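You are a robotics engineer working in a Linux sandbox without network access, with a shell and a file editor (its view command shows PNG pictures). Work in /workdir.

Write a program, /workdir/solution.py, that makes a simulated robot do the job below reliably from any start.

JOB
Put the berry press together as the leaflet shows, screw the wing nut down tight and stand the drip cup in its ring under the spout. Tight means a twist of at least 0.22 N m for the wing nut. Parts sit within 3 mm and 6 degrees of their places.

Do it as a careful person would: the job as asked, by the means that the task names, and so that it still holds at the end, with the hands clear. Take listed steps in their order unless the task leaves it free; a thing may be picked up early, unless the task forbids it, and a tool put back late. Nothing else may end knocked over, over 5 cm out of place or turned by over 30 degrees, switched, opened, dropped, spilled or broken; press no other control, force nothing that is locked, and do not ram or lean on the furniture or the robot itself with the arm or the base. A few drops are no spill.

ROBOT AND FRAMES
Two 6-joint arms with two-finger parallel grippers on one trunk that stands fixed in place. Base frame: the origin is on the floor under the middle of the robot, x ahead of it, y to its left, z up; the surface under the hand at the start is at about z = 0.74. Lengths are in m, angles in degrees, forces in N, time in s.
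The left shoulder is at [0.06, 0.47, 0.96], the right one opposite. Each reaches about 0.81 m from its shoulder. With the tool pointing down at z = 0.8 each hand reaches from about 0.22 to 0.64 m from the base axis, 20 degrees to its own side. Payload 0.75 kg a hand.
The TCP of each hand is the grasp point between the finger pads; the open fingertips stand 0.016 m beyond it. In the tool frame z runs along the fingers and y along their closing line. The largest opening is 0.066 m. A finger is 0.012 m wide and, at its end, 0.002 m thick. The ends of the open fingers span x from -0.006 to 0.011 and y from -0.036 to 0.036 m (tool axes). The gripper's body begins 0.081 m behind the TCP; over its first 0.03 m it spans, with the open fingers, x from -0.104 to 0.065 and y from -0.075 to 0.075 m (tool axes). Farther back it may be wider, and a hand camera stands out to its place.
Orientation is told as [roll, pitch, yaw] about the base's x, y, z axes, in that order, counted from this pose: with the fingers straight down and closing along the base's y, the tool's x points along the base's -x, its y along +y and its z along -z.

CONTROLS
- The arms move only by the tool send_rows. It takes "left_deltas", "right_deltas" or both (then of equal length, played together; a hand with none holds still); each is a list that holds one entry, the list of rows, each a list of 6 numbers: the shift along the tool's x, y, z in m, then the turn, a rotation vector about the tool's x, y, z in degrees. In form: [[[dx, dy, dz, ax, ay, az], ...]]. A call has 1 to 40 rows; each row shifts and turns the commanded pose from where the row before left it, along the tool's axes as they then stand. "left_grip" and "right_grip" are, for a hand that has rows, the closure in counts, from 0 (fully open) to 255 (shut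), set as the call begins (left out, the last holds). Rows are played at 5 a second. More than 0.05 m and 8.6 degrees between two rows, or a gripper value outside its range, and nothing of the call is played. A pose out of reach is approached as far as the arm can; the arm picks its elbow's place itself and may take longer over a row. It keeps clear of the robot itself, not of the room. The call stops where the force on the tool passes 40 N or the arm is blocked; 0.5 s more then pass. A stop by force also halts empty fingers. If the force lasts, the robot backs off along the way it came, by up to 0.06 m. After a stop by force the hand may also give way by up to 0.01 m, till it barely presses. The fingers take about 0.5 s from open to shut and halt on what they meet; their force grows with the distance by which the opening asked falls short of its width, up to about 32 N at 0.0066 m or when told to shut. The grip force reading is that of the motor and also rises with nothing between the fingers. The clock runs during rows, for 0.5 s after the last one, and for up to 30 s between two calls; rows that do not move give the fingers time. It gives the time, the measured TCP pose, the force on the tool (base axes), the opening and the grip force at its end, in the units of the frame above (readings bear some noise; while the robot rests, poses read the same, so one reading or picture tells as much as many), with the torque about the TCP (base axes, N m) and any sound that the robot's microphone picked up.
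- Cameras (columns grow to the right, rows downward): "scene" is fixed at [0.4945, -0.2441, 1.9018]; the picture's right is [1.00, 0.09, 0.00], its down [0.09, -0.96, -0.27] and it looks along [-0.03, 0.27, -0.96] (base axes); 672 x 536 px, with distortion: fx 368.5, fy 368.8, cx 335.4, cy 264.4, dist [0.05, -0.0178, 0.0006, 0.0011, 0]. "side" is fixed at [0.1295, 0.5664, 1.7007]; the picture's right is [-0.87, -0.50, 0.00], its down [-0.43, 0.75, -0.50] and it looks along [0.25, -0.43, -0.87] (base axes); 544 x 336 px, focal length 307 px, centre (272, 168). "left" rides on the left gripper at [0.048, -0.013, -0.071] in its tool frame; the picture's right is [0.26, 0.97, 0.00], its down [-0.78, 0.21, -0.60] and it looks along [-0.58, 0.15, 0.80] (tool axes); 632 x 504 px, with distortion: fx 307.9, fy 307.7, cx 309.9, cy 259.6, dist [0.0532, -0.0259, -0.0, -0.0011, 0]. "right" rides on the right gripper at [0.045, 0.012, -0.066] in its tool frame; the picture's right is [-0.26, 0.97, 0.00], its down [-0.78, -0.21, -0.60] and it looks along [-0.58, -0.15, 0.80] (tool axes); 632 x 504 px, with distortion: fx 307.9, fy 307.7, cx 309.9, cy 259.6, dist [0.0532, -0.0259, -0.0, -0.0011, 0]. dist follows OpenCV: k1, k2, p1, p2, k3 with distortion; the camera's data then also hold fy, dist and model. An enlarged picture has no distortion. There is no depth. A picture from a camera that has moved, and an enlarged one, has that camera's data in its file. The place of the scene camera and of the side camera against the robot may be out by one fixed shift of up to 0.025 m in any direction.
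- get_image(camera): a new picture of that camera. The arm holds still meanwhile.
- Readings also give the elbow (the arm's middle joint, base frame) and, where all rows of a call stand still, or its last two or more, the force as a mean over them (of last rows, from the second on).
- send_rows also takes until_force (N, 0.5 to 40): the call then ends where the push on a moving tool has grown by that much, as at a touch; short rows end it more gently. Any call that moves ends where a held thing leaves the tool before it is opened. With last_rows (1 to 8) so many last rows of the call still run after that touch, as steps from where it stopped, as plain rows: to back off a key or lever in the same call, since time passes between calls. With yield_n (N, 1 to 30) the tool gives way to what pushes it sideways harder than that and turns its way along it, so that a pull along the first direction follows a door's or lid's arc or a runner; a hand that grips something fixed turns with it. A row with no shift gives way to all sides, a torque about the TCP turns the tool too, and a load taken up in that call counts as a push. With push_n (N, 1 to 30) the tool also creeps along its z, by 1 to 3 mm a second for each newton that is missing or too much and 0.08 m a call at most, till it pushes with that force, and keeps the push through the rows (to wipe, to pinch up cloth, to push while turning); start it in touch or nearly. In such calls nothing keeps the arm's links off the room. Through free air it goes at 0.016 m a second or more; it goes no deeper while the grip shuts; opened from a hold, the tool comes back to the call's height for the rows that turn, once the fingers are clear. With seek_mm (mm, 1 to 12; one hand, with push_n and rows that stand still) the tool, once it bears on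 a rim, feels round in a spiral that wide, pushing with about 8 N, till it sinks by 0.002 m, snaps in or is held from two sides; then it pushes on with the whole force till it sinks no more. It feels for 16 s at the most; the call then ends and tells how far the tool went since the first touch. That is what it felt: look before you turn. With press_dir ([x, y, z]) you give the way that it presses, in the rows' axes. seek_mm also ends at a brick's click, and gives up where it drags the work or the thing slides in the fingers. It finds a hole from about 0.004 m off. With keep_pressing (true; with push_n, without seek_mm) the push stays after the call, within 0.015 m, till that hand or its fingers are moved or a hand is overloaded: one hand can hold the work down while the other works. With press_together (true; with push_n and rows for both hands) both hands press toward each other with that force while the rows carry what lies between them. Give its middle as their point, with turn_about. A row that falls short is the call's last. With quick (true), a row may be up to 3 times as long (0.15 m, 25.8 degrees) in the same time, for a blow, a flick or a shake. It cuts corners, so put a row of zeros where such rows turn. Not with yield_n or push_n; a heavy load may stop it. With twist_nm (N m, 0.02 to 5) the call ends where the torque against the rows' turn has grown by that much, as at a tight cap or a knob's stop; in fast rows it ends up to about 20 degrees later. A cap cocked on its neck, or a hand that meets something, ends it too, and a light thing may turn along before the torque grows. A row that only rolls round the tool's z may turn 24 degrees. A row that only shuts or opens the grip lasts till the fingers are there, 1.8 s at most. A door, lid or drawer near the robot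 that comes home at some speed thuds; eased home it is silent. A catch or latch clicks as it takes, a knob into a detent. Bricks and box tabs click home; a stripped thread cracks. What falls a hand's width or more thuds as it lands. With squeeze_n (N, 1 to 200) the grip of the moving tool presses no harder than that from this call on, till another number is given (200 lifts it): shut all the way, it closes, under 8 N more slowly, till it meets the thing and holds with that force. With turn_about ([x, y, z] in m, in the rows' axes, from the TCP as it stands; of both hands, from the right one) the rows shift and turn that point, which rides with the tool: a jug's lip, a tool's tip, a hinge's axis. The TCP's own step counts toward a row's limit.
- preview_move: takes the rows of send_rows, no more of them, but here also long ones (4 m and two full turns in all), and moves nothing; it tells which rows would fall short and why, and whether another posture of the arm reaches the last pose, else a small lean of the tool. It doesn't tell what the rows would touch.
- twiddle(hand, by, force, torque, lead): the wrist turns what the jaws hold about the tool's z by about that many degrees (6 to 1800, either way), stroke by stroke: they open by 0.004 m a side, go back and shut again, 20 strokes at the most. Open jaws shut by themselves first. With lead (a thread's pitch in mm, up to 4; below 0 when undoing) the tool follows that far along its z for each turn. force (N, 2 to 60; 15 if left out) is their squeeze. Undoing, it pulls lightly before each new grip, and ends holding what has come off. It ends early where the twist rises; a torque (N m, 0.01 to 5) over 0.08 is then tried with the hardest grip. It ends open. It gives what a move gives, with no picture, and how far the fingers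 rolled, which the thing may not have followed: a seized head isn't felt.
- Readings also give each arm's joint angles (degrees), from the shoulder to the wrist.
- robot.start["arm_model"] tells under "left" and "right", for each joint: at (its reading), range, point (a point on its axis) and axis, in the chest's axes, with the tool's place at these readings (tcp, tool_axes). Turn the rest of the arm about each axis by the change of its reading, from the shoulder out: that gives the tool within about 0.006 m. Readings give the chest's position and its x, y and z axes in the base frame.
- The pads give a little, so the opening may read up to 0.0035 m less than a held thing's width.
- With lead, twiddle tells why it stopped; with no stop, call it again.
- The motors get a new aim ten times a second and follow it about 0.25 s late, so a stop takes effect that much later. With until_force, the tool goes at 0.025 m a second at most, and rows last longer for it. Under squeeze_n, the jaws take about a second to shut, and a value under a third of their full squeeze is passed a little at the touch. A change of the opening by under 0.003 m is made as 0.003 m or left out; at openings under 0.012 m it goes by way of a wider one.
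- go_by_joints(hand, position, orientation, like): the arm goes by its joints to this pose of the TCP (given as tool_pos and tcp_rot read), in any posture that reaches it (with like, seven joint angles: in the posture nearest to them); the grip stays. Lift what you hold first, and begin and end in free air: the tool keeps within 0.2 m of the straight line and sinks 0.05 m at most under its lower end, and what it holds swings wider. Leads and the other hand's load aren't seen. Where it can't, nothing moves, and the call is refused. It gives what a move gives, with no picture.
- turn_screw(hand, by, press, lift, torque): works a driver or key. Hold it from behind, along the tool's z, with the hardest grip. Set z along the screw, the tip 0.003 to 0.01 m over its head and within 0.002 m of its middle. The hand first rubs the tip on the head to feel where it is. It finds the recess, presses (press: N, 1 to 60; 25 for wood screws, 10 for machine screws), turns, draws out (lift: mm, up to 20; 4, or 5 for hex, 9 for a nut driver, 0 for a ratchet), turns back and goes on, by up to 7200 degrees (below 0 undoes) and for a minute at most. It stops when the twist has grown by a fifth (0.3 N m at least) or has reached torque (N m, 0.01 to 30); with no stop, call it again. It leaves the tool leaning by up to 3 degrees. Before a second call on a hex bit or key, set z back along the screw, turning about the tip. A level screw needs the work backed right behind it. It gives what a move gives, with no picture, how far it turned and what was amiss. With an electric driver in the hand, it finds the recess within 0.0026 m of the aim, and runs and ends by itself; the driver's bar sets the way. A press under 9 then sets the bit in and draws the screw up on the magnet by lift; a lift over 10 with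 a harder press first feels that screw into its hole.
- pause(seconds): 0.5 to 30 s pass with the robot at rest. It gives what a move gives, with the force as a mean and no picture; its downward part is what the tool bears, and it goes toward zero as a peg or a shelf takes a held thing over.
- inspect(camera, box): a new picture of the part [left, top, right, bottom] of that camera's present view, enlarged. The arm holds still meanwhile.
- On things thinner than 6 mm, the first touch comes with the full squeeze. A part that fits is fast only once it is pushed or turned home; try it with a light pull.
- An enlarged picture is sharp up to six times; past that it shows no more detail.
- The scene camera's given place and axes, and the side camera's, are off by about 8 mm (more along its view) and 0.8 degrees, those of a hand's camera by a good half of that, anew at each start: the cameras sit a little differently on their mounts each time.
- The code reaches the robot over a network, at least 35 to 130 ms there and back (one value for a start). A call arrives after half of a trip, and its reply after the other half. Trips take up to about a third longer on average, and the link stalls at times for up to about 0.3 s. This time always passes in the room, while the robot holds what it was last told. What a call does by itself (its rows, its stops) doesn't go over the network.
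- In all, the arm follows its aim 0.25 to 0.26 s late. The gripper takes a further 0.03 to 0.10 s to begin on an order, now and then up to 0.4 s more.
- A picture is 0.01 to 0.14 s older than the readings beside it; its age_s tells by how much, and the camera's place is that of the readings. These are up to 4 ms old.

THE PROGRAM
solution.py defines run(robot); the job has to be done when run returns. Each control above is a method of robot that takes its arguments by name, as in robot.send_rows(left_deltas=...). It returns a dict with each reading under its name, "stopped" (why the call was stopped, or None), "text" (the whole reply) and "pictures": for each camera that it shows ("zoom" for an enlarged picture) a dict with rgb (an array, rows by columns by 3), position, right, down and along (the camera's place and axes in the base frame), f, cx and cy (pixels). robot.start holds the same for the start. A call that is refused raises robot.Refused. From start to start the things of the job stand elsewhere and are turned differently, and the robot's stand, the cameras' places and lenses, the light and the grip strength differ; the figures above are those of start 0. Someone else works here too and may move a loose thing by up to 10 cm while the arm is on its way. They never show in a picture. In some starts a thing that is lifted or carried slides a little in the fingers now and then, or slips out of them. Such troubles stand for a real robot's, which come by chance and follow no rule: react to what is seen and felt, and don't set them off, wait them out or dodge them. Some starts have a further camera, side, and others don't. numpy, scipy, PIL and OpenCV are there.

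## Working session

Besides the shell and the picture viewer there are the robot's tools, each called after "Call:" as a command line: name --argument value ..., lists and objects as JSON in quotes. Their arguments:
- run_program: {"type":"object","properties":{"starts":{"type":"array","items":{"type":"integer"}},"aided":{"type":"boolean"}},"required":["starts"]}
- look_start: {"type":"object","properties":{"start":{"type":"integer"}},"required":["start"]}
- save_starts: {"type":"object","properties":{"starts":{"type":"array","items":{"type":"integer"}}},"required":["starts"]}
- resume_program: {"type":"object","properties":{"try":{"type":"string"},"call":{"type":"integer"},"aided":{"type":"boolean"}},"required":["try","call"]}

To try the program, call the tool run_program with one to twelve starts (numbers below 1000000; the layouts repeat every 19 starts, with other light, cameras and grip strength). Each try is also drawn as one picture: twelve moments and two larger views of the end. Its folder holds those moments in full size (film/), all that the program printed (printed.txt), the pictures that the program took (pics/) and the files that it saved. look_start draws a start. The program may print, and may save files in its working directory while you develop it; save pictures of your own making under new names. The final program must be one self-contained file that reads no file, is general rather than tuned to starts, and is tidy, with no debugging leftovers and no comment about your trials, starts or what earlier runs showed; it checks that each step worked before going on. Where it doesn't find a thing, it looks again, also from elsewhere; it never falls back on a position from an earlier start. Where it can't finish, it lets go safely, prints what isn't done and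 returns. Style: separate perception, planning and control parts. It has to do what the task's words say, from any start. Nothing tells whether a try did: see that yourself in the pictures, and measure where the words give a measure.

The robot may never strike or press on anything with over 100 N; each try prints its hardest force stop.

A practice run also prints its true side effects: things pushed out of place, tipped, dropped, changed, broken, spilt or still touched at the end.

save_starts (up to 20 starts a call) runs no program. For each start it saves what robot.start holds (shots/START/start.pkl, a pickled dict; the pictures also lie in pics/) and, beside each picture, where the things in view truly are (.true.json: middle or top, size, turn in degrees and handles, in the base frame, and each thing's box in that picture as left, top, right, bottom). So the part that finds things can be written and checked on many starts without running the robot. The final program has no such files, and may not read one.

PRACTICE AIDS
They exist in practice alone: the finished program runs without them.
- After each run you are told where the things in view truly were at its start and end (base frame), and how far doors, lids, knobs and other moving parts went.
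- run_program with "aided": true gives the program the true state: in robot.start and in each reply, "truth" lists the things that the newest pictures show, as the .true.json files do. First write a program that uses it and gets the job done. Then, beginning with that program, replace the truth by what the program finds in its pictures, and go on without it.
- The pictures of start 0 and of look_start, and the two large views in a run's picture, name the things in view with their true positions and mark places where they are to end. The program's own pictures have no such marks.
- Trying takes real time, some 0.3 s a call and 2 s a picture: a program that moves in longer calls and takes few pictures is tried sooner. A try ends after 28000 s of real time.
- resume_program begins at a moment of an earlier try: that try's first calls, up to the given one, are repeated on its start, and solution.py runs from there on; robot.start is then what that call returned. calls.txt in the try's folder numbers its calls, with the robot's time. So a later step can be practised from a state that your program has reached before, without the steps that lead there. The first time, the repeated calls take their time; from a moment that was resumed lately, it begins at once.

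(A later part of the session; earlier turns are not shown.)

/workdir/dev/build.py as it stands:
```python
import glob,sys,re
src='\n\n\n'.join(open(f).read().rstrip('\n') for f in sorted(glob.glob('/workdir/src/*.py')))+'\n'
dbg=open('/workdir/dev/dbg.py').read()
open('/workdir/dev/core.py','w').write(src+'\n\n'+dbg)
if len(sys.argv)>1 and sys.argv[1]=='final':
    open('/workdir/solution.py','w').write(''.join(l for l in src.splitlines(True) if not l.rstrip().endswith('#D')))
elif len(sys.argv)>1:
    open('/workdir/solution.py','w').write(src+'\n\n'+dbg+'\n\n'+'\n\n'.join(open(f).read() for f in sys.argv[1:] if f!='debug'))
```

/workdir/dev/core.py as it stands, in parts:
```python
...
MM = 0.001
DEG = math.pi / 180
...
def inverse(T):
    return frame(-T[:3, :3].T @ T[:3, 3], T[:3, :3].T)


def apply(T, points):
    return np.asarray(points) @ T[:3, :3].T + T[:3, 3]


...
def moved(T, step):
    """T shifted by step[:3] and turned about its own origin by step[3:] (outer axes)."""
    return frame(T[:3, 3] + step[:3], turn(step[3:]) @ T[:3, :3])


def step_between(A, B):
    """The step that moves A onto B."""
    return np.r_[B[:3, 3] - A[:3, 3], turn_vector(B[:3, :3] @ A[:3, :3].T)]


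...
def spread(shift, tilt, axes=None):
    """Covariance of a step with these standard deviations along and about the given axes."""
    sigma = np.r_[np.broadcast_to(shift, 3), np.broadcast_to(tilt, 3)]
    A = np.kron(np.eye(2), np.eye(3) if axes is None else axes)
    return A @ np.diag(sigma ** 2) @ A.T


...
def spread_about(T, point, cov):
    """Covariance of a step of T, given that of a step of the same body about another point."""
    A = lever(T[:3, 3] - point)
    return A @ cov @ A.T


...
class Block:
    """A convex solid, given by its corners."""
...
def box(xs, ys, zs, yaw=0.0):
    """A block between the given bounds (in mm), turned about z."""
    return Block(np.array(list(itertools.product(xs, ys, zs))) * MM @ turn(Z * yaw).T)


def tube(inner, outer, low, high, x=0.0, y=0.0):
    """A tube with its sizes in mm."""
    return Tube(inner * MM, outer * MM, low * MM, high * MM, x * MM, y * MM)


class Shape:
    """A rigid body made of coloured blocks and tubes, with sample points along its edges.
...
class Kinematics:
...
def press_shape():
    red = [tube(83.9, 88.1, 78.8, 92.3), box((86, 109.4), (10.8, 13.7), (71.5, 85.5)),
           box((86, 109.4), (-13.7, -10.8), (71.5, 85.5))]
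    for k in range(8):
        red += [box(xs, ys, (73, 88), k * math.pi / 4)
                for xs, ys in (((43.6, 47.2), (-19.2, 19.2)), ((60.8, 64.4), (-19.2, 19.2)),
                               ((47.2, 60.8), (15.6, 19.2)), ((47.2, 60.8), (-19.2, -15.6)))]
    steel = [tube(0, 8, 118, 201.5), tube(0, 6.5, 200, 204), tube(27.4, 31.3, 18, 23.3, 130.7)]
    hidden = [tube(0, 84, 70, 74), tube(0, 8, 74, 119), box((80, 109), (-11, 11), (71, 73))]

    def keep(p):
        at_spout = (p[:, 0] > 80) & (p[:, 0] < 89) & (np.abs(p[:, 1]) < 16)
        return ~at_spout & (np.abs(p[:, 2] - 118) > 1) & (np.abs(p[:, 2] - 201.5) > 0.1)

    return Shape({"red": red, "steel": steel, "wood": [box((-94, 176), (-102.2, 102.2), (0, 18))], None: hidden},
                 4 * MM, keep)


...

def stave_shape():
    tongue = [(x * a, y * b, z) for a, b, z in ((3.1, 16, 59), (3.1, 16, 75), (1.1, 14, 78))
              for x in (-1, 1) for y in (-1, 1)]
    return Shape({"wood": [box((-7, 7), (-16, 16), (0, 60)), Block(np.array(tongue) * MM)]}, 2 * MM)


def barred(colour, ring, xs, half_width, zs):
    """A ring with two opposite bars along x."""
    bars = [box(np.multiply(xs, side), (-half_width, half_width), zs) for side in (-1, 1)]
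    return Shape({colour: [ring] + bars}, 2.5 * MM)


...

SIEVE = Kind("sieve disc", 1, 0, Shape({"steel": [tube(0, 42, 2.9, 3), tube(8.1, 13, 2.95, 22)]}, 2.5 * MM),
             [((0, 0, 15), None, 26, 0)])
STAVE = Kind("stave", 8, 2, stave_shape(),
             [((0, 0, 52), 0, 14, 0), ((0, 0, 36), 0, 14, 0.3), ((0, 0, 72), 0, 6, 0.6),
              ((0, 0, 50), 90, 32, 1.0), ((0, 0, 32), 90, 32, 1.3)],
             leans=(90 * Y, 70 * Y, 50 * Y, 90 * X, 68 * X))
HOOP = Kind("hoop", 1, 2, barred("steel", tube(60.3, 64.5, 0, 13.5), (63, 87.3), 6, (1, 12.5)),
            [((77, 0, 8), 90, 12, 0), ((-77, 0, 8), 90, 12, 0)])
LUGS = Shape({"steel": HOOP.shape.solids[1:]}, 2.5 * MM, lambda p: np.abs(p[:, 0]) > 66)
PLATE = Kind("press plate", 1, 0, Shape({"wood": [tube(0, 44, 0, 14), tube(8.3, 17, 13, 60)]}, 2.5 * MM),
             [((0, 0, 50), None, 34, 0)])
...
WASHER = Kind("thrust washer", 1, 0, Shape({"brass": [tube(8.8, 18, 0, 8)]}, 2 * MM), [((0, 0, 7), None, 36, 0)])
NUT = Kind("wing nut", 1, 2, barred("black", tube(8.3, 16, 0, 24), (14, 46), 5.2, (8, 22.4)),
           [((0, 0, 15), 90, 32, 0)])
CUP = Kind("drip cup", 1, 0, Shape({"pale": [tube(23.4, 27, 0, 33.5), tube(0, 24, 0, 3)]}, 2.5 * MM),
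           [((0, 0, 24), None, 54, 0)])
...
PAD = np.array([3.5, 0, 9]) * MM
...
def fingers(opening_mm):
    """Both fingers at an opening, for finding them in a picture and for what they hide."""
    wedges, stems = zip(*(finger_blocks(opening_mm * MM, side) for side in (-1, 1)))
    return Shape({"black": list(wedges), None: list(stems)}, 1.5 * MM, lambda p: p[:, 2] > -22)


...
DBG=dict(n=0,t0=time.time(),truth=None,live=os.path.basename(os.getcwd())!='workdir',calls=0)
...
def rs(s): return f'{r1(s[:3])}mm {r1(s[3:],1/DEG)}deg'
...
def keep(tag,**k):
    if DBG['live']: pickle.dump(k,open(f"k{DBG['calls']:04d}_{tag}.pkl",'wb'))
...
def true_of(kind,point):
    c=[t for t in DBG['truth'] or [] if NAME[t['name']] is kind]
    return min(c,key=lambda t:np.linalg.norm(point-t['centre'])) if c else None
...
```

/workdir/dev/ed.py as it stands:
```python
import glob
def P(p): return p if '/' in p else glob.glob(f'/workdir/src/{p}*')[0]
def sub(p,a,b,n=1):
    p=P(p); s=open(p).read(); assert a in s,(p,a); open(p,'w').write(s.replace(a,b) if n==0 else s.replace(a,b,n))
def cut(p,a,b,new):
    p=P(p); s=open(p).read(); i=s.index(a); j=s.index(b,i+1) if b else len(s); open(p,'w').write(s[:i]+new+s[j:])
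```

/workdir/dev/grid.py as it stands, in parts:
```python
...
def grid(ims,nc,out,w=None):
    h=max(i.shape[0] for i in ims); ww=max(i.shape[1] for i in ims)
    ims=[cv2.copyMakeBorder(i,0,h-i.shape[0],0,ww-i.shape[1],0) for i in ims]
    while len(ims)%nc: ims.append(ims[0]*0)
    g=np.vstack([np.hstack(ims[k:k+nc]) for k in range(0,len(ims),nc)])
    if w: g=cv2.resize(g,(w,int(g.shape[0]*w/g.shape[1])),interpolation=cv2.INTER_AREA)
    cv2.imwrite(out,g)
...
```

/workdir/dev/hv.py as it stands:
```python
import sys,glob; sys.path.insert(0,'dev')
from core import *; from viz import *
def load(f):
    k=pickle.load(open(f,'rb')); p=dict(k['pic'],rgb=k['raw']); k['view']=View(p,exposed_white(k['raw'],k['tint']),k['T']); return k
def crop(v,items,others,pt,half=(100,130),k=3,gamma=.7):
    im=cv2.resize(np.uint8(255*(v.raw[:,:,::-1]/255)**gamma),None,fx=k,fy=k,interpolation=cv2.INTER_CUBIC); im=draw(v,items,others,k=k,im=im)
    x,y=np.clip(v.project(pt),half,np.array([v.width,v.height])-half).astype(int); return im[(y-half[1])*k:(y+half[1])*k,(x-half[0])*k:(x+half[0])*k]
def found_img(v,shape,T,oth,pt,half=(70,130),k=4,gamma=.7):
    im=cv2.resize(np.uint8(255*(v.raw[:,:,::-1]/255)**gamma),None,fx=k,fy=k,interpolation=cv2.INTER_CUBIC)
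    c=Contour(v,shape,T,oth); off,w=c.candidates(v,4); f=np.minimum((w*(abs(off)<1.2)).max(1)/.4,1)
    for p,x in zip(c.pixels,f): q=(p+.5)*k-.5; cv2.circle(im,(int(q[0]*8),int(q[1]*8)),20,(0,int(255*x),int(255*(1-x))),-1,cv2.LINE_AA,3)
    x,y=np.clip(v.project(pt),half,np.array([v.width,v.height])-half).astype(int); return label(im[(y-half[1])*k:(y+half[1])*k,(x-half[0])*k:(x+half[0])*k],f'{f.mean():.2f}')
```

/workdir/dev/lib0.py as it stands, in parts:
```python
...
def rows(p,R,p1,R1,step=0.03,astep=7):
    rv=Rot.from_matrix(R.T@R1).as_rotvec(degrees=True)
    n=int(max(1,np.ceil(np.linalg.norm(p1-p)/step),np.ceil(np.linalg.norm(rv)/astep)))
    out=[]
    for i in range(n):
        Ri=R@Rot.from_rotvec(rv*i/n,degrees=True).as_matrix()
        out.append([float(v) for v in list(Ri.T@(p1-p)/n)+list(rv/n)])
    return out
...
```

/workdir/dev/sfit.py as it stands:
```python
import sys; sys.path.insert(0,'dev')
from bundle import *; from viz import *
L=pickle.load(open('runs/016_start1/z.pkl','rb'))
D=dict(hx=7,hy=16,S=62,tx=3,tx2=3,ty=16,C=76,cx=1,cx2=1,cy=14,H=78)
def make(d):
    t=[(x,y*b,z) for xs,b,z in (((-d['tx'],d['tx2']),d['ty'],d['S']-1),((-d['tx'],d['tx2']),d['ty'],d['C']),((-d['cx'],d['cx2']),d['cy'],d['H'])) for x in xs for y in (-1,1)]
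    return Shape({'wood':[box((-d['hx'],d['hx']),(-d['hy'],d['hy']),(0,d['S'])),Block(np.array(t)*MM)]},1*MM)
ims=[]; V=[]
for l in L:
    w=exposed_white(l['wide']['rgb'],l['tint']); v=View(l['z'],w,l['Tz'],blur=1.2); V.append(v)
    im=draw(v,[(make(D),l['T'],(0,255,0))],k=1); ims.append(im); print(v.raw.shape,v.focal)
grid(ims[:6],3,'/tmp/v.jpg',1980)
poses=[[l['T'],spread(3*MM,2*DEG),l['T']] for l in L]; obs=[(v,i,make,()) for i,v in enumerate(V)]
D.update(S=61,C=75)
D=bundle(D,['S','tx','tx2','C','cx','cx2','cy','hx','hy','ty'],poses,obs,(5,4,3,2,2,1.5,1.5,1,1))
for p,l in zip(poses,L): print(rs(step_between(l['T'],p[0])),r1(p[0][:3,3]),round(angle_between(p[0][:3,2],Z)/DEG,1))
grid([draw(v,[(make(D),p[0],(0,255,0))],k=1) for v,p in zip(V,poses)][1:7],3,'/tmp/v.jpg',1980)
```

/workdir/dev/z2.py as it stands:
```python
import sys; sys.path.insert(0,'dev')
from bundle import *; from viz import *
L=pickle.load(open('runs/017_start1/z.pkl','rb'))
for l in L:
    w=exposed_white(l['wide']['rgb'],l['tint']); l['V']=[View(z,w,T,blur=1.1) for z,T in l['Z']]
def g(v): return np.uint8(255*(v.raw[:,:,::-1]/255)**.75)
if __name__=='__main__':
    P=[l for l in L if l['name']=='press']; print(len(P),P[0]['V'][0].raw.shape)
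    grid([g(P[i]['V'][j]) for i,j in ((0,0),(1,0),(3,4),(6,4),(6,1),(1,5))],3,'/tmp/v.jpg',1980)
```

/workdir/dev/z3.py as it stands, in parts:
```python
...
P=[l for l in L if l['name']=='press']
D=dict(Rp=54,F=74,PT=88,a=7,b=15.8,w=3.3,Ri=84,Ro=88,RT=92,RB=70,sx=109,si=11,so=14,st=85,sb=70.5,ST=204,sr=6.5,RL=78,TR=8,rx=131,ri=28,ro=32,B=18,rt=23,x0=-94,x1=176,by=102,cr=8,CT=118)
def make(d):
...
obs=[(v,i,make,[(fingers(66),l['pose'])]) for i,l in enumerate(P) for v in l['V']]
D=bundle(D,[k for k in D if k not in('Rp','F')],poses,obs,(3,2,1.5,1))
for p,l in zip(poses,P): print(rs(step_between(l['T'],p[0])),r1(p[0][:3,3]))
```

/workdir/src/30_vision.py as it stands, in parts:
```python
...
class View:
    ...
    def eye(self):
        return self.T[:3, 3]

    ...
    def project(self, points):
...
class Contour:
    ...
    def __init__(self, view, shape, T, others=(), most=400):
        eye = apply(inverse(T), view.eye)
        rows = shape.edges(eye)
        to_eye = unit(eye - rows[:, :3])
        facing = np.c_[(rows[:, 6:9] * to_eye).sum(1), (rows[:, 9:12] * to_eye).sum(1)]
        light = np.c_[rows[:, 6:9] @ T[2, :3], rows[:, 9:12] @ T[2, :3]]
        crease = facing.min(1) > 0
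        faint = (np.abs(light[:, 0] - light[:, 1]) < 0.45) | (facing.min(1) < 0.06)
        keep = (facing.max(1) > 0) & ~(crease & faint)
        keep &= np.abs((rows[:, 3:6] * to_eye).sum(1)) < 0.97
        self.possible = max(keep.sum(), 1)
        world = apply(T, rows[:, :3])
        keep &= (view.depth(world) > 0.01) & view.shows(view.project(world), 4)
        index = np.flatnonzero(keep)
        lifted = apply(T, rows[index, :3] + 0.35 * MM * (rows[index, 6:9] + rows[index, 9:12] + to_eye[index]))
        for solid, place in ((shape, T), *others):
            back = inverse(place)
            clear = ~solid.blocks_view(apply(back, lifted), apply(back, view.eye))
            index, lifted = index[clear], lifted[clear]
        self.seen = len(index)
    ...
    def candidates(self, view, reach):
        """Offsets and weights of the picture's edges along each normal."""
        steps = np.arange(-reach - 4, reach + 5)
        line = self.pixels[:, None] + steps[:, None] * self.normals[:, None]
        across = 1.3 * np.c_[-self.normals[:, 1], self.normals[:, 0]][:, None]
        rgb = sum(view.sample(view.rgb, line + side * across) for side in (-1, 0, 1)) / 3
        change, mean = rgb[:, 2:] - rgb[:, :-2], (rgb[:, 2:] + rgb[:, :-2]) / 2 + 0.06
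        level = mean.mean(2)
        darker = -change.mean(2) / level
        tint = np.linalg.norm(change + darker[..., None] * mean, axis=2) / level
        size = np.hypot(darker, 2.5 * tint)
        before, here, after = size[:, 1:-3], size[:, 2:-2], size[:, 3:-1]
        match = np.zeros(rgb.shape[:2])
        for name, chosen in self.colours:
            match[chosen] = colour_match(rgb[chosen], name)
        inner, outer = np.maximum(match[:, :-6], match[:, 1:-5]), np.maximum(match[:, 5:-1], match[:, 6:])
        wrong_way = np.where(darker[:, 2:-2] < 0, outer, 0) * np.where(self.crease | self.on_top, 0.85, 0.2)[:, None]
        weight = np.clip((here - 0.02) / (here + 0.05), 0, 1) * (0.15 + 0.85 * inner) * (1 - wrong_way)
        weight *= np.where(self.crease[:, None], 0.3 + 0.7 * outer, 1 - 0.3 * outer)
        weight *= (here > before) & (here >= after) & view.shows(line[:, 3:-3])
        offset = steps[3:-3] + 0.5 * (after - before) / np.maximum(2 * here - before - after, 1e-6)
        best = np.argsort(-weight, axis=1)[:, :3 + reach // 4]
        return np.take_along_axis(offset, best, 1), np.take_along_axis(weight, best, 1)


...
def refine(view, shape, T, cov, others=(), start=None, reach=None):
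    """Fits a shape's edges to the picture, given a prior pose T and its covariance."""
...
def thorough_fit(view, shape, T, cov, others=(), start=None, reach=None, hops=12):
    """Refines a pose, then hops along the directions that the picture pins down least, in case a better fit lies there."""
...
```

View /tmp/v.jpg

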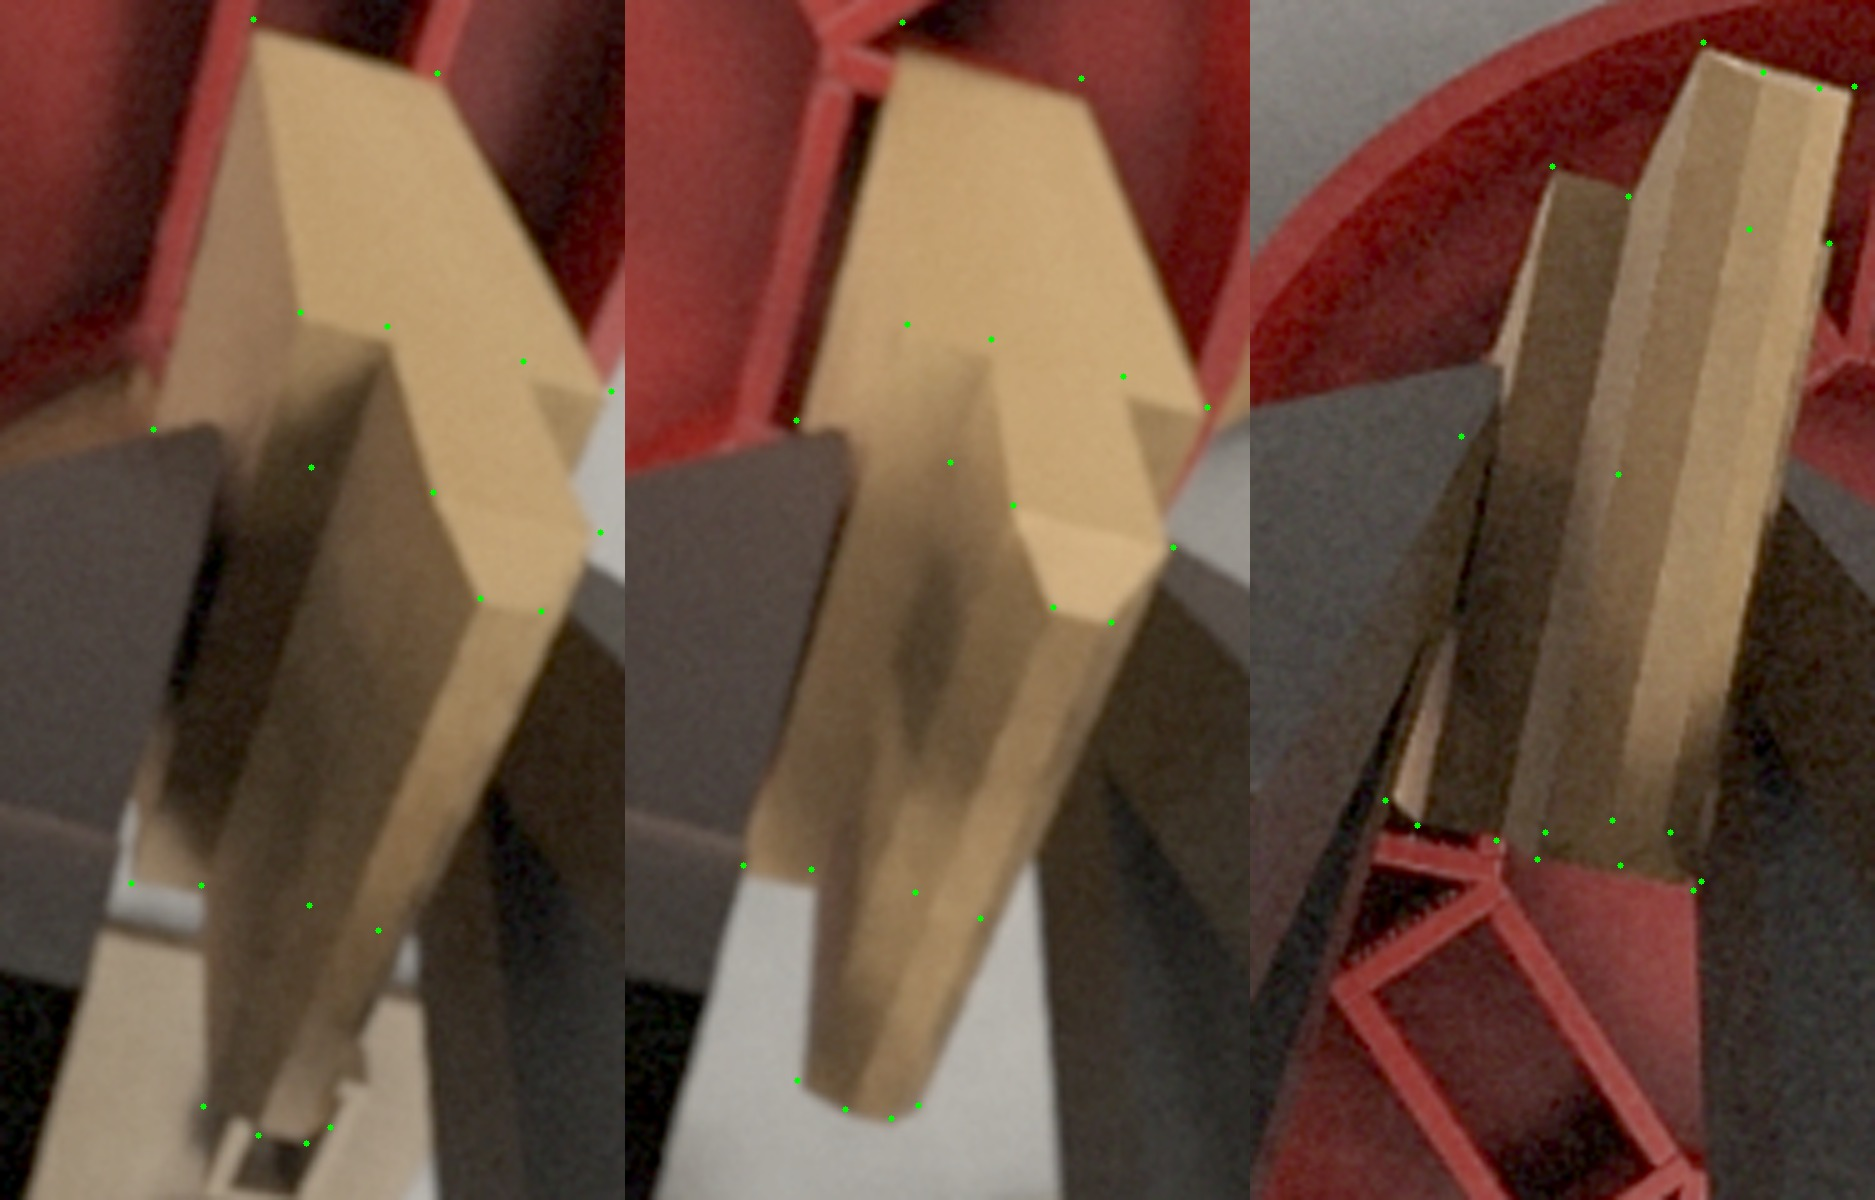

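```bash
cd /workdir && export OMP_NUM_THREADS=1 && cat > dev/t.py <<'E'
import sys; sys.path.insert(0,'dev')
from hv import *
from scipy.optimize import least_squares
F=['runs/018_start5/k0206_hover.pkl','runs/018_start5/k0364_hover.pkl','runs/018_start9/k0048_hover.pkl']; O=[(266,98),(266,97),(237,107)]
C=[[('f',-1,1,255,31),('f',1,1,440,84),('so',-1,1,305,318),('si',-1,1,391,343),('si',1,1,527,383),('so',1,1,601,402),('c',-1,1,440,503),('c',1,1,590,538),('t',-1,1,480,602),('t',1,1,540,612),('so',-1,-1,135,877)],
[('f',-1,1,903,50),('f',1,1,1088,100),('si',-1,1,992,352),('si',1,1,1125,398),('so',1,1,1205,414),('c',-1,1,1014,514),('c',1,1,1165,543),('t',-1,1,1054,612),('t',1,1,1111,622),('so',-1,-1,746,876),('c',-1,-1,806,1090),('t',1,-1,890,1121),('c',1,-1,919,1105)],
[('so',-1,1,1556,175),('si',-1,1,1632,197),('c',-1,1,1704,50),('t',-1,1,1764,75),('t',1,1,1819,90),('c',1,1,1851,92),('so',-1,-1,1420,822)]]
K=[load(f) for f in F]; D0=np.array([7,16,60,3.1,75,1.1,14])
def res(x,free):
    hx,hy,S,tx,Cc,cx,cy=D0+x[18:]; r=[x[18:]*(0.1 if free else 100)]
    for i,k in enumerate(K):
        T=k['P']@moved(np.eye(4),np.r_[x[6*i:6*i+3]*MM,x[6*i+3:6*i+6]*DEG]); e=apply(inverse(k['P']),k['view'].eye); sy=np.sign(e[1]); r.append(x[6*i:6*i+6]*.05)
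        for n,a,b,u,w in C[i]:
            p=np.array({'f':(hx,hy,0),'so':(hx,hy,S),'si':(tx,hy,S),'c':(tx,hy,Cc),'t':(cx,cy,78)}[n])*[a*-np.sign(e[0]),b*sy,1]*MM
            r.append(k['view'].project(apply(T,p))-((np.array([u-625*i,w])+.5)/5-.5+O[i]))
    return np.concatenate(r)
for free in (0,1):
    s=least_squares(res,np.zeros(25),args=(free,)); print(np.sqrt(np.mean(s.fun**2)).round(2),(D0+s.x[18:]).round(2)); print(s.x[:18].reshape(3,6).round(1))
for i,k in enumerate(K):
    t=true_of.__call__; DBG['truth']=k['truth']; print([ (t['size']) for t in k['truth'] if 'stave' in t['name']][:2])
    oth=[(fingers(13),k['pose'])]; x=s.x; T=k['P']@moved(np.eye(4),np.r_[x[6*i:6*i+3]*MM,x[6*i+3:6*i+6]*DEG])
    for T0 in (k['P'],T):
        f=refine(k['view'],STAVE.shape,T0,spread(1*MM,1*DEG),oth,reach=4); print(i,round(f.quality,2),round(f.support,2),rs(step_between(np.eye(4),inverse(k['P'])@f.T)))
E
python3 dev/t.py
```

```text
1.35 [ 7.  16.  60.   3.1 75.   1.1 14. ]
[[-4.000e-01  1.000e+00 -1.900e+00 -1.000e-01 -1.000e-01 -6.000e-01]
 [ 9.000e-01 -1.600e+00 -4.000e-01 -9.000e-01 -5.000e-01  3.000e-01]
 [-1.050e+01 -4.850e+01  1.123e+02 -1.327e+02  6.000e-01 -1.250e+01]]
1.21 [ 7.87 19.63 57.58  3.65 74.19  1.33 17.6 ]
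[[  -1.8    6.1  -11.9   -2.3   -1.7   -0.8]
 [   2.2   -7.   -10.1    1.3    0.7    0.6]
 [  -9.3  -45.7   97.3 -131.6    1.5  -13.2]]
[[0.014, 0.032, 0.078], [0.014, 0.032, 0.078]]
0 0.55 0.56 [0.0, 0.0, 0.0]mm [0.2, -0.0, -0.0]deg
0 0.25 0.27 [-0.8, 6.1, -12.0]mm [-2.1, -3.0, -0.4]deg
[[0.014, 0.032, 0.078], [0.014, 0.032, 0.078]]
1 0.75 0.74 [0.0, -0.0, -0.0]mm [-0.0, 0.0, -0.0]deg
1 0.36 0.37 [0.5, -7.2, -9.2]mm [1.6, 1.9, 0.1]deg
[[0.014, 0.032, 0.078], [0.014, 0.032, 0.078]]
2 0.61 0.69 [-0.1, -0.3, -0.1]mm [-0.3, 0.0, -0.3]deg
2 0.36 0.36 [-9.4, -46.2, 97.1]mm [-131.3, 1.8, -13.9]deg
```

```bash
cd /workdir && export OMP_NUM_THREADS=1 && sed -i 's/sy=np.sign(e\[1\]);/sy=np.sign(e[1])*(-1 if i==2 else 1);/; s/^K=/np.set_printoptions(suppress=True);K=/; s/t=true_of.__call__.*//' dev/t.py && python3 dev/t.py
```

```text
0.5 [ 7.  16.  60.   3.1 75.   1.1 14. ]
[[-0.4  1.  -1.9 -0.1 -0.1 -0.6]
 [ 0.9 -1.6 -0.4 -0.9 -0.5  0.3]
 [ 0.1 -1.3 -1.  -1.4  0.1 -0.2]]
0.42 [ 7.43 17.3  59.07  3.24 74.77  1.16 15.23]
[[-0.9  2.9 -5.7 -0.8 -0.7 -0.6]
 [ 1.4 -3.6 -3.9 -0.2 -0.1  0.4]
 [ 0.3 -0.7 -5.6 -1.9  0.6 -0.3]]
0 0.55 0.56 [0.0, 0.0, 0.0]mm [0.2, -0.0, -0.0]deg
0 0.51 0.54 [-0.3, 0.4, -3.0]mm [-0.7, -0.6, -1.0]deg
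1 0.75 0.74 [0.0, -0.0, -0.0]mm [-0.0, 0.0, -0.0]deg
1 0.76 0.74 [0.1, -0.1, -0.3]mm [0.0, 0.0, -0.1]deg
2 0.61 0.69 [-0.1, -0.3, -0.1]mm [-0.3, 0.0, -0.3]deg
2 0.49 0.59 [1.1, 0.1, -3.8]mm [-1.5, -0.1, -1.2]deg
```

```bash
cd /workdir && export OMP_NUM_THREADS=1 && python3 - <<'E'
s=open('dev/t.py').read(); s=s[:s.index('for free in')]+'''
x=least_squares(res,np.zeros(25),args=(0,)).x; ims=[]; TT=[]
for i,k in enumerate(K):
    oth=[(fingers(13),k['pose'])]; T=k['P']@moved(np.eye(4),np.r_[x[6*i:6*i+3]*MM,x[6*i+3:6*i+6]*DEG]); TT.append(T)
    for T0 in ((T,k['P']) if i==1 else (T,)): ims.append(found_img(k['view'],STAVE.shape,T0,oth,apply(T,[0,0,.055]),half=(60,120),k=4,gamma=.6))
pickle.dump(TT,open('/tmp/TT.pkl','wb'))
grid(ims,4,'/tmp/v.jpg',1920)
'''
open('dev/t3.py','w').write(s)
E
python3 dev/t3.py
```

```text
(no output)
```

View /tmp/v.jpg

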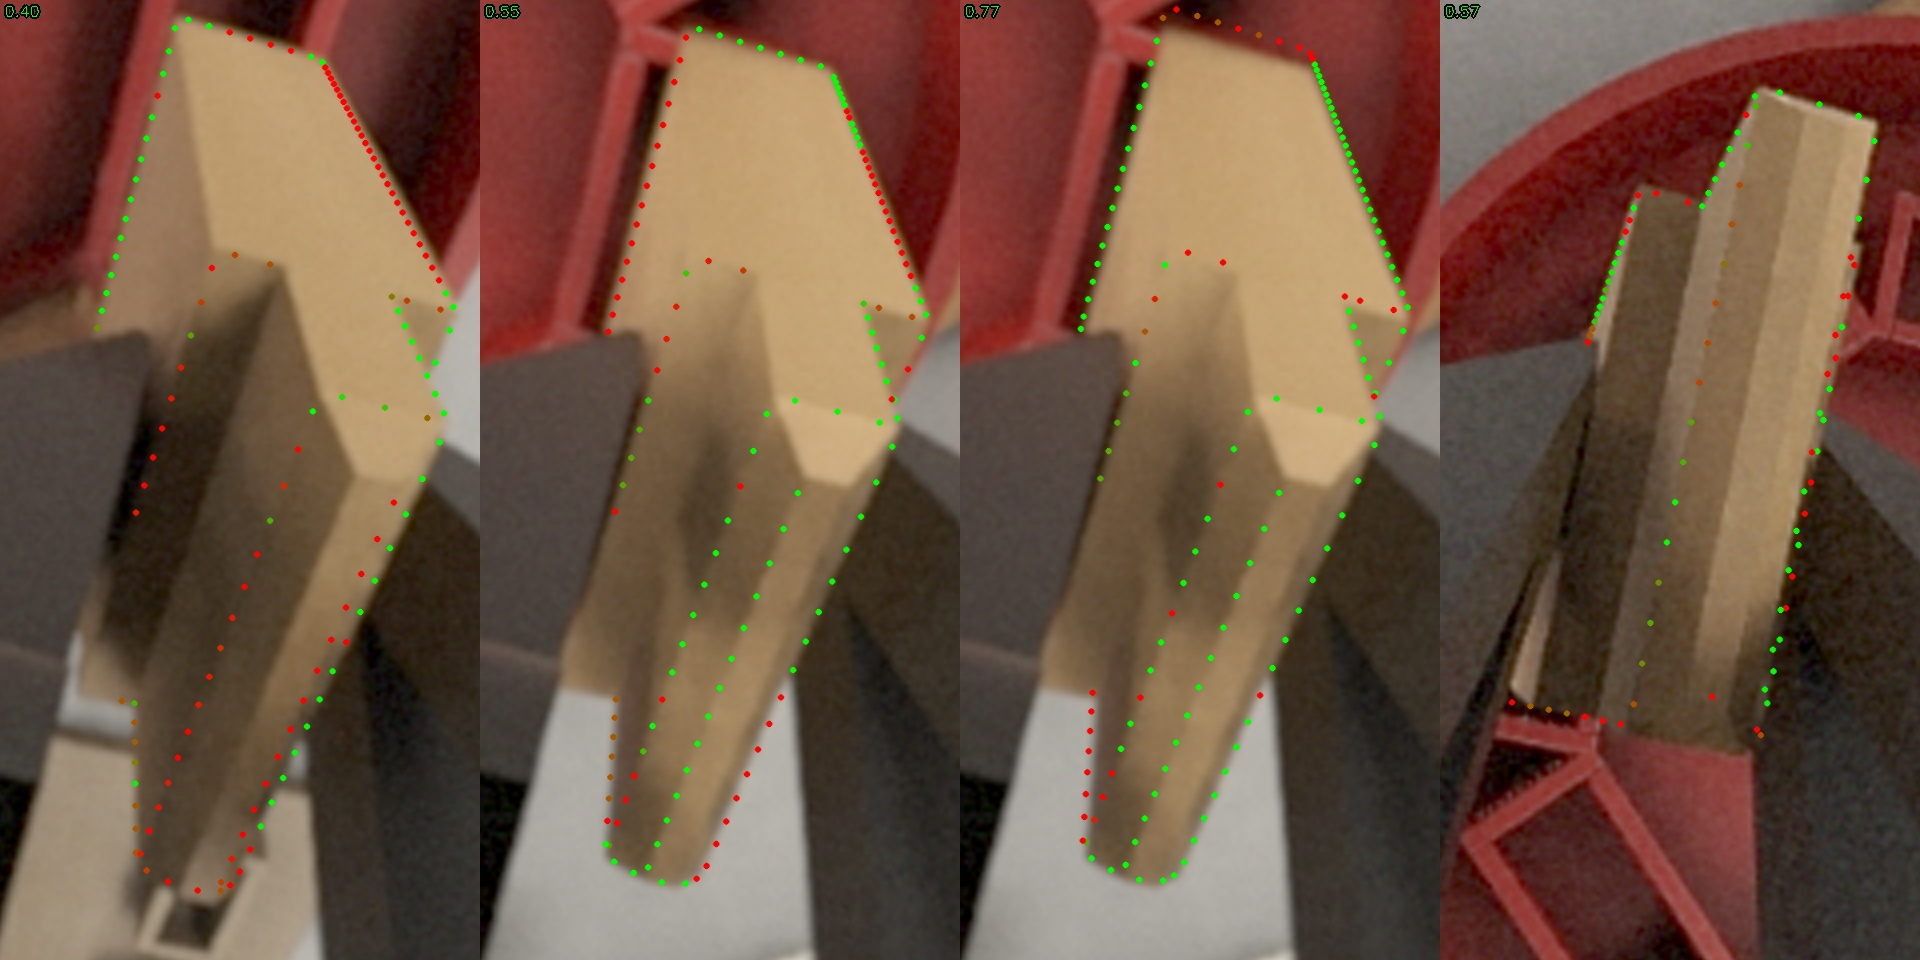

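```bash
cd /workdir && export OMP_NUM_THREADS=1 && cat > /tmp/p.py <<'E'
import sys; sys.path.insert(0,'dev')
from ed import *
sub('30','''        size = np.hypot(darker, 2.5 * tint)
        before, here, after = size[:, 1:-3], size[:, 2:-2], size[:, 3:-1]
''','''        size = np.hypot(darker, 2.5 * tint) * level
        before, here, after = size[:, 1:-3], size[:, 2:-2], size[:, 3:-1]
        contrast = here / level[:, 2:-2]
''')
sub('30','np.clip((here - 0.02) / (here + 0.05), 0, 1)','np.clip((contrast - 0.02) / (contrast + 0.05), 0, 1)')
sub('30','''        keep &= np.abs((rows[:, 3:6] * to_eye).sum(1)) < 0.97
        self.possible = max(keep.sum(), 1)
''','''        lengths = keep * np.linalg.norm(np.cross(rows[:, 3:6], to_eye), axis=1)
        keep &= np.diff(np.floor(np.cumsum(np.minimum(1.25 * lengths, 1))), prepend=0) > 0
        self.possible = max(keep.sum(), 1)
''')
E
python3 /tmp/p.py && python3 dev/build.py && sed -i 's/(3,2,1.5,1))/(3,2,1.5,1,1,1))/; s/a=7,b=15.8,w=3.3/a=7.2,b=16.1,w=2.8/' dev/z3.py && (python3 dev/z3.py | head -1 & python3 dev/z4.py; python3 dev/sfit.py | sed -n 8p; wait); cat > dev/t.py <<'E'
import sys; sys.path.insert(0,'dev')
from hv import *
TT=pickle.load(open('/tmp/TT.pkl','rb')); ims=[]
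for f,T0 in zip(['runs/018_start5/k0206_hover.pkl','runs/018_start5/k0364_hover.pkl','runs/018_start9/k0048_hover.pkl'],TT):
    k=load(f); v=k['view']; oth=[(fingers(13),k['pose'])]; rnd=np.random.default_rng(1)
    for n in range(4):
        cov=spread_about(T0,apply(k['pose'],PAD),spread((1.5*MM,.7*MM,1.5*MM),(1.5*DEG,2*DEG,1.5*DEG),k['pose'][:3,:3]))
        T=moved(T0,np.linalg.cholesky(cov)@rnd.standard_normal(6)) if n else k['P']
        fit=thorough_fit(v,STAVE.shape,T,cov,oth); print('   ',rs(step_between(np.eye(4),inverse(T0)@fit.T)),round(fit.support,2))
E
python3 dev/t.py
```

```text
hoop 0.61 ri=60.75(0.02) H=12.50(0.04) b1=87.69(0.05) bw=5.78(0.03) z0=0.27(0.08) z1=11.78(0.05)
sieve disc 0.89 t=2.96(0.02) ri=8.46(0.01) ro=13.00(0.01) H=21.83(0.03)
press plate 0.88 t=13.94(0.03) ri=8.57(0.01) ro=17.01(0.01) H=59.97(0.04)
spacer block 0.75 ri=8.64(0.01) H=10.98(0.02)
thrust washer 0.71 ri=8.45(0.01) H=8.08(0.01)
wing nut 0.62 ri=8.60(0.02) ro=16.38(0.02) H=24.91(0.06) bw=5.22(0.02) z0=8.00(0.05) z1=23.26(0.06)
drip cup 0.71 ri=23.88(0.01) H=31.60(0.03)
0.89 S=59.71(0.02) tx=3.14(0.02) tx2=3.07(0.02) C=74.97(0.02) cx=1.13(0.05) cx2=1.03(0.04) cy=14.20(0.05) hx=7.10(0.01) hy=16.24(0.01) ty=16.23(0.02)
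0.62 PT=86.95(0.01) a=7.11(0.00) b=15.93(0.00) w=3.05(0.00) Ri=83.94(0.01) Ro=87.91(0.01) RT=91.52(0.01) RB=70.00(3.00) sx=109.33(0.03) si=11.00(0.01) so=13.54(0.01) st=84.47(0.02) sb=71.03(0.03) ST=202.92(0.02) sr=6.26(0.01) RL=78.08(0.02) TR=7.90(0.00) rx=130.37(0.01) ri=27.65(0.01) ro=30.94(0.01) B=17.40(0.03) rt=22.40(0.03) x0=-94.18(0.07) x1=175.55(0.02) by=102.08(0.02) cr=7.95(0.01) CT=118.00(3.00)
    [0.3, -0.5, 1.4]mm [0.2, 0.1, 0.3]deg 0.6
    [0.3, -0.5, 1.2]mm [0.2, 0.1, 0.3]deg 0.6
    [0.3, -0.5, 1.2]mm [0.2, 0.1, 0.3]deg 0.6
    [0.3, -0.5, 1.1]mm [0.2, 0.0, 0.2]deg 0.6
    [-0.4, 0.2, 0.3]mm [-0.0, 0.2, -0.4]deg 0.81
    [-0.4, 0.2, 0.2]mm [-0.0, 0.2, -0.3]deg 0.81
    [-0.4, 0.2, 0.3]mm [-0.0, 0.2, -0.3]deg 0.81
    [-0.4, 0.2, 0.2]mm [-0.0, 0.2, -0.4]deg 0.81
    [0.0, 1.6, 0.5]mm [1.6, -0.2, -0.1]deg 0.72
    [-0.0, 1.5, 0.5]mm [1.5, -0.2, -0.2]deg 0.71
    [0.0, 1.5, 0.5]mm [1.4, -0.2, -0.2]deg 0.7
    [0.0, 1.5, 0.5]mm [1.5, -0.2, -0.1]deg 0.73
```

```bash
cd /workdir && export OMP_NUM_THREADS=1 && cat > /tmp/p.py <<'E'
import sys; sys.path.insert(0,'dev')
from ed import *
sub('20','''((43.6, 47.2), (-19.2, 19.2)), ((60.8, 64.4), (-19.2, 19.2)),
                               ((47.2, 60.8), (15.6, 19.2)), ((47.2, 60.8), (-19.2, -15.6))''','''((43.8, 46.9), (-19, 19)), ((61.1, 64.2), (-19, 19)),
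                               ((46.9, 61.1), (15.9, 19)), ((46.9, 61.1), (-19, -15.9))''')
sub('20','tube(83.9, 88.1, 78.8, 92.3), box((86, 109.4), (10.8, 13.7), (71.5, 85.5))','tube(83.9, 88, 79.1, 92.5), box((86, 109.4), (11, 13.6), (72, 85.5))')
sub('20','box((86, 109.4), (-13.7, -10.8), (71.5, 85.5))','box((86, 109.4), (-13.6, -11), (72, 85.5))')
sub('20','tube(0, 8, 118, 201.5), tube(0, 6.5, 200, 204), tube(27.4, 31.3, 18, 23.3, 130.7)','tube(0, 7.8, 118, 201.5), tube(0, 6.4, 200, 204), tube(27.6, 31, 18.3, 23.4, 130.5)')
sub('20','130.7','130.5',0)
sub('20','box((-94, 176), (-102.2, 102.2), (0, 18))','box((-94, 175.7), (-102.1, 102.1), (0, 18.3))')
cut('20','def stave_shape','def barred','''def stave_shape():
    def block(*levels):
        return Block(np.array([(x * a, y * b, z) for a, b, z in levels for x in (-1, 1) for y in (-1, 1)]) * MM)
    return Shape({"wood": [block((6, 15, 0), (7, 16, 1.1), (7, 16, 60)),
                           block((3.05, 16, 59), (3.05, 16, 75), (1.05, 14, 78))]}, 2 * MM)


''')
sub('20','tube(60.3, 64.5, 0, 13.5), (63, 87.3), 6, (1, 12.5)','tube(60.7, 64.5, 1.5, 14), (63, 87.7), 5.8, (1.8, 13.3)')
sub('20','tube(8.1, 13, 2.95, 22)','tube(8.4, 13, 2.95, 22)')
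sub('20','tube(8.3, 17, 13, 60)','tube(8.5, 17, 13, 60)')
sub('20','tube(8.3, 16, 0, 24), (14, 46), 5.2, (8, 22.4)','tube(8.4, 16, 0, 24), (14, 45), 5.1, (7.7, 22.5)')
sub('20','tube(23.4, 27, 0, 33.5)','tube(23.8, 27, 0, 34)')
E
python3 /tmp/p.py && python3 dev/build.py && sed -i "s/'f':(hx,hy,0)/'f':(hx,hy,1.1)/; s/^x=least_squares(res,np.zeros(25),args=(0,)).x/s=least_squares(res,np.zeros(25),args=(0,)); x=s.x; print(np.sqrt(np.mean(s.fun**2)))/" dev/t3.py && python3 dev/t3.py && python3 dev/t.py && cat > dev/t4.py <<'E'
from z2 import *
P=[l for l in L if l['name'] in('hoop','drip cup')]
grid([g(l['V'][0]) for l in P],3,'/tmp/v.jpg',1900)
E
python3 dev/t4.py
```

```text
0.48178431348479317
    [0.3, -0.5, 1.4]mm [0.2, 0.1, 0.2]deg 0.6
    [0.3, -0.5, 1.2]mm [0.2, 0.1, 0.2]deg 0.61
    [0.3, -0.5, 1.2]mm [0.2, 0.1, 0.2]deg 0.61
    [0.3, -0.5, 1.1]mm [0.1, 0.0, 0.2]deg 0.61
    [-0.4, 0.2, 0.3]mm [-0.1, 0.2, -0.3]deg 0.82
    [-0.4, 0.2, 0.3]mm [-0.1, 0.2, -0.3]deg 0.82
    [-0.4, 0.2, 0.3]mm [-0.1, 0.2, -0.3]deg 0.82
    [-0.4, 0.2, 0.3]mm [-0.0, 0.2, -0.3]deg 0.82
    [0.0, 1.7, 0.6]mm [1.6, -0.2, -0.0]deg 0.72
    [-0.0, 1.5, 0.6]mm [1.5, -0.1, -0.1]deg 0.7
    [-0.5, 0.4, 0.8]mm [0.7, 0.2, -0.5]deg 0.72
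    [0.0, 1.4, 0.6]mm [1.4, -0.2, -0.1]deg 0.71
```

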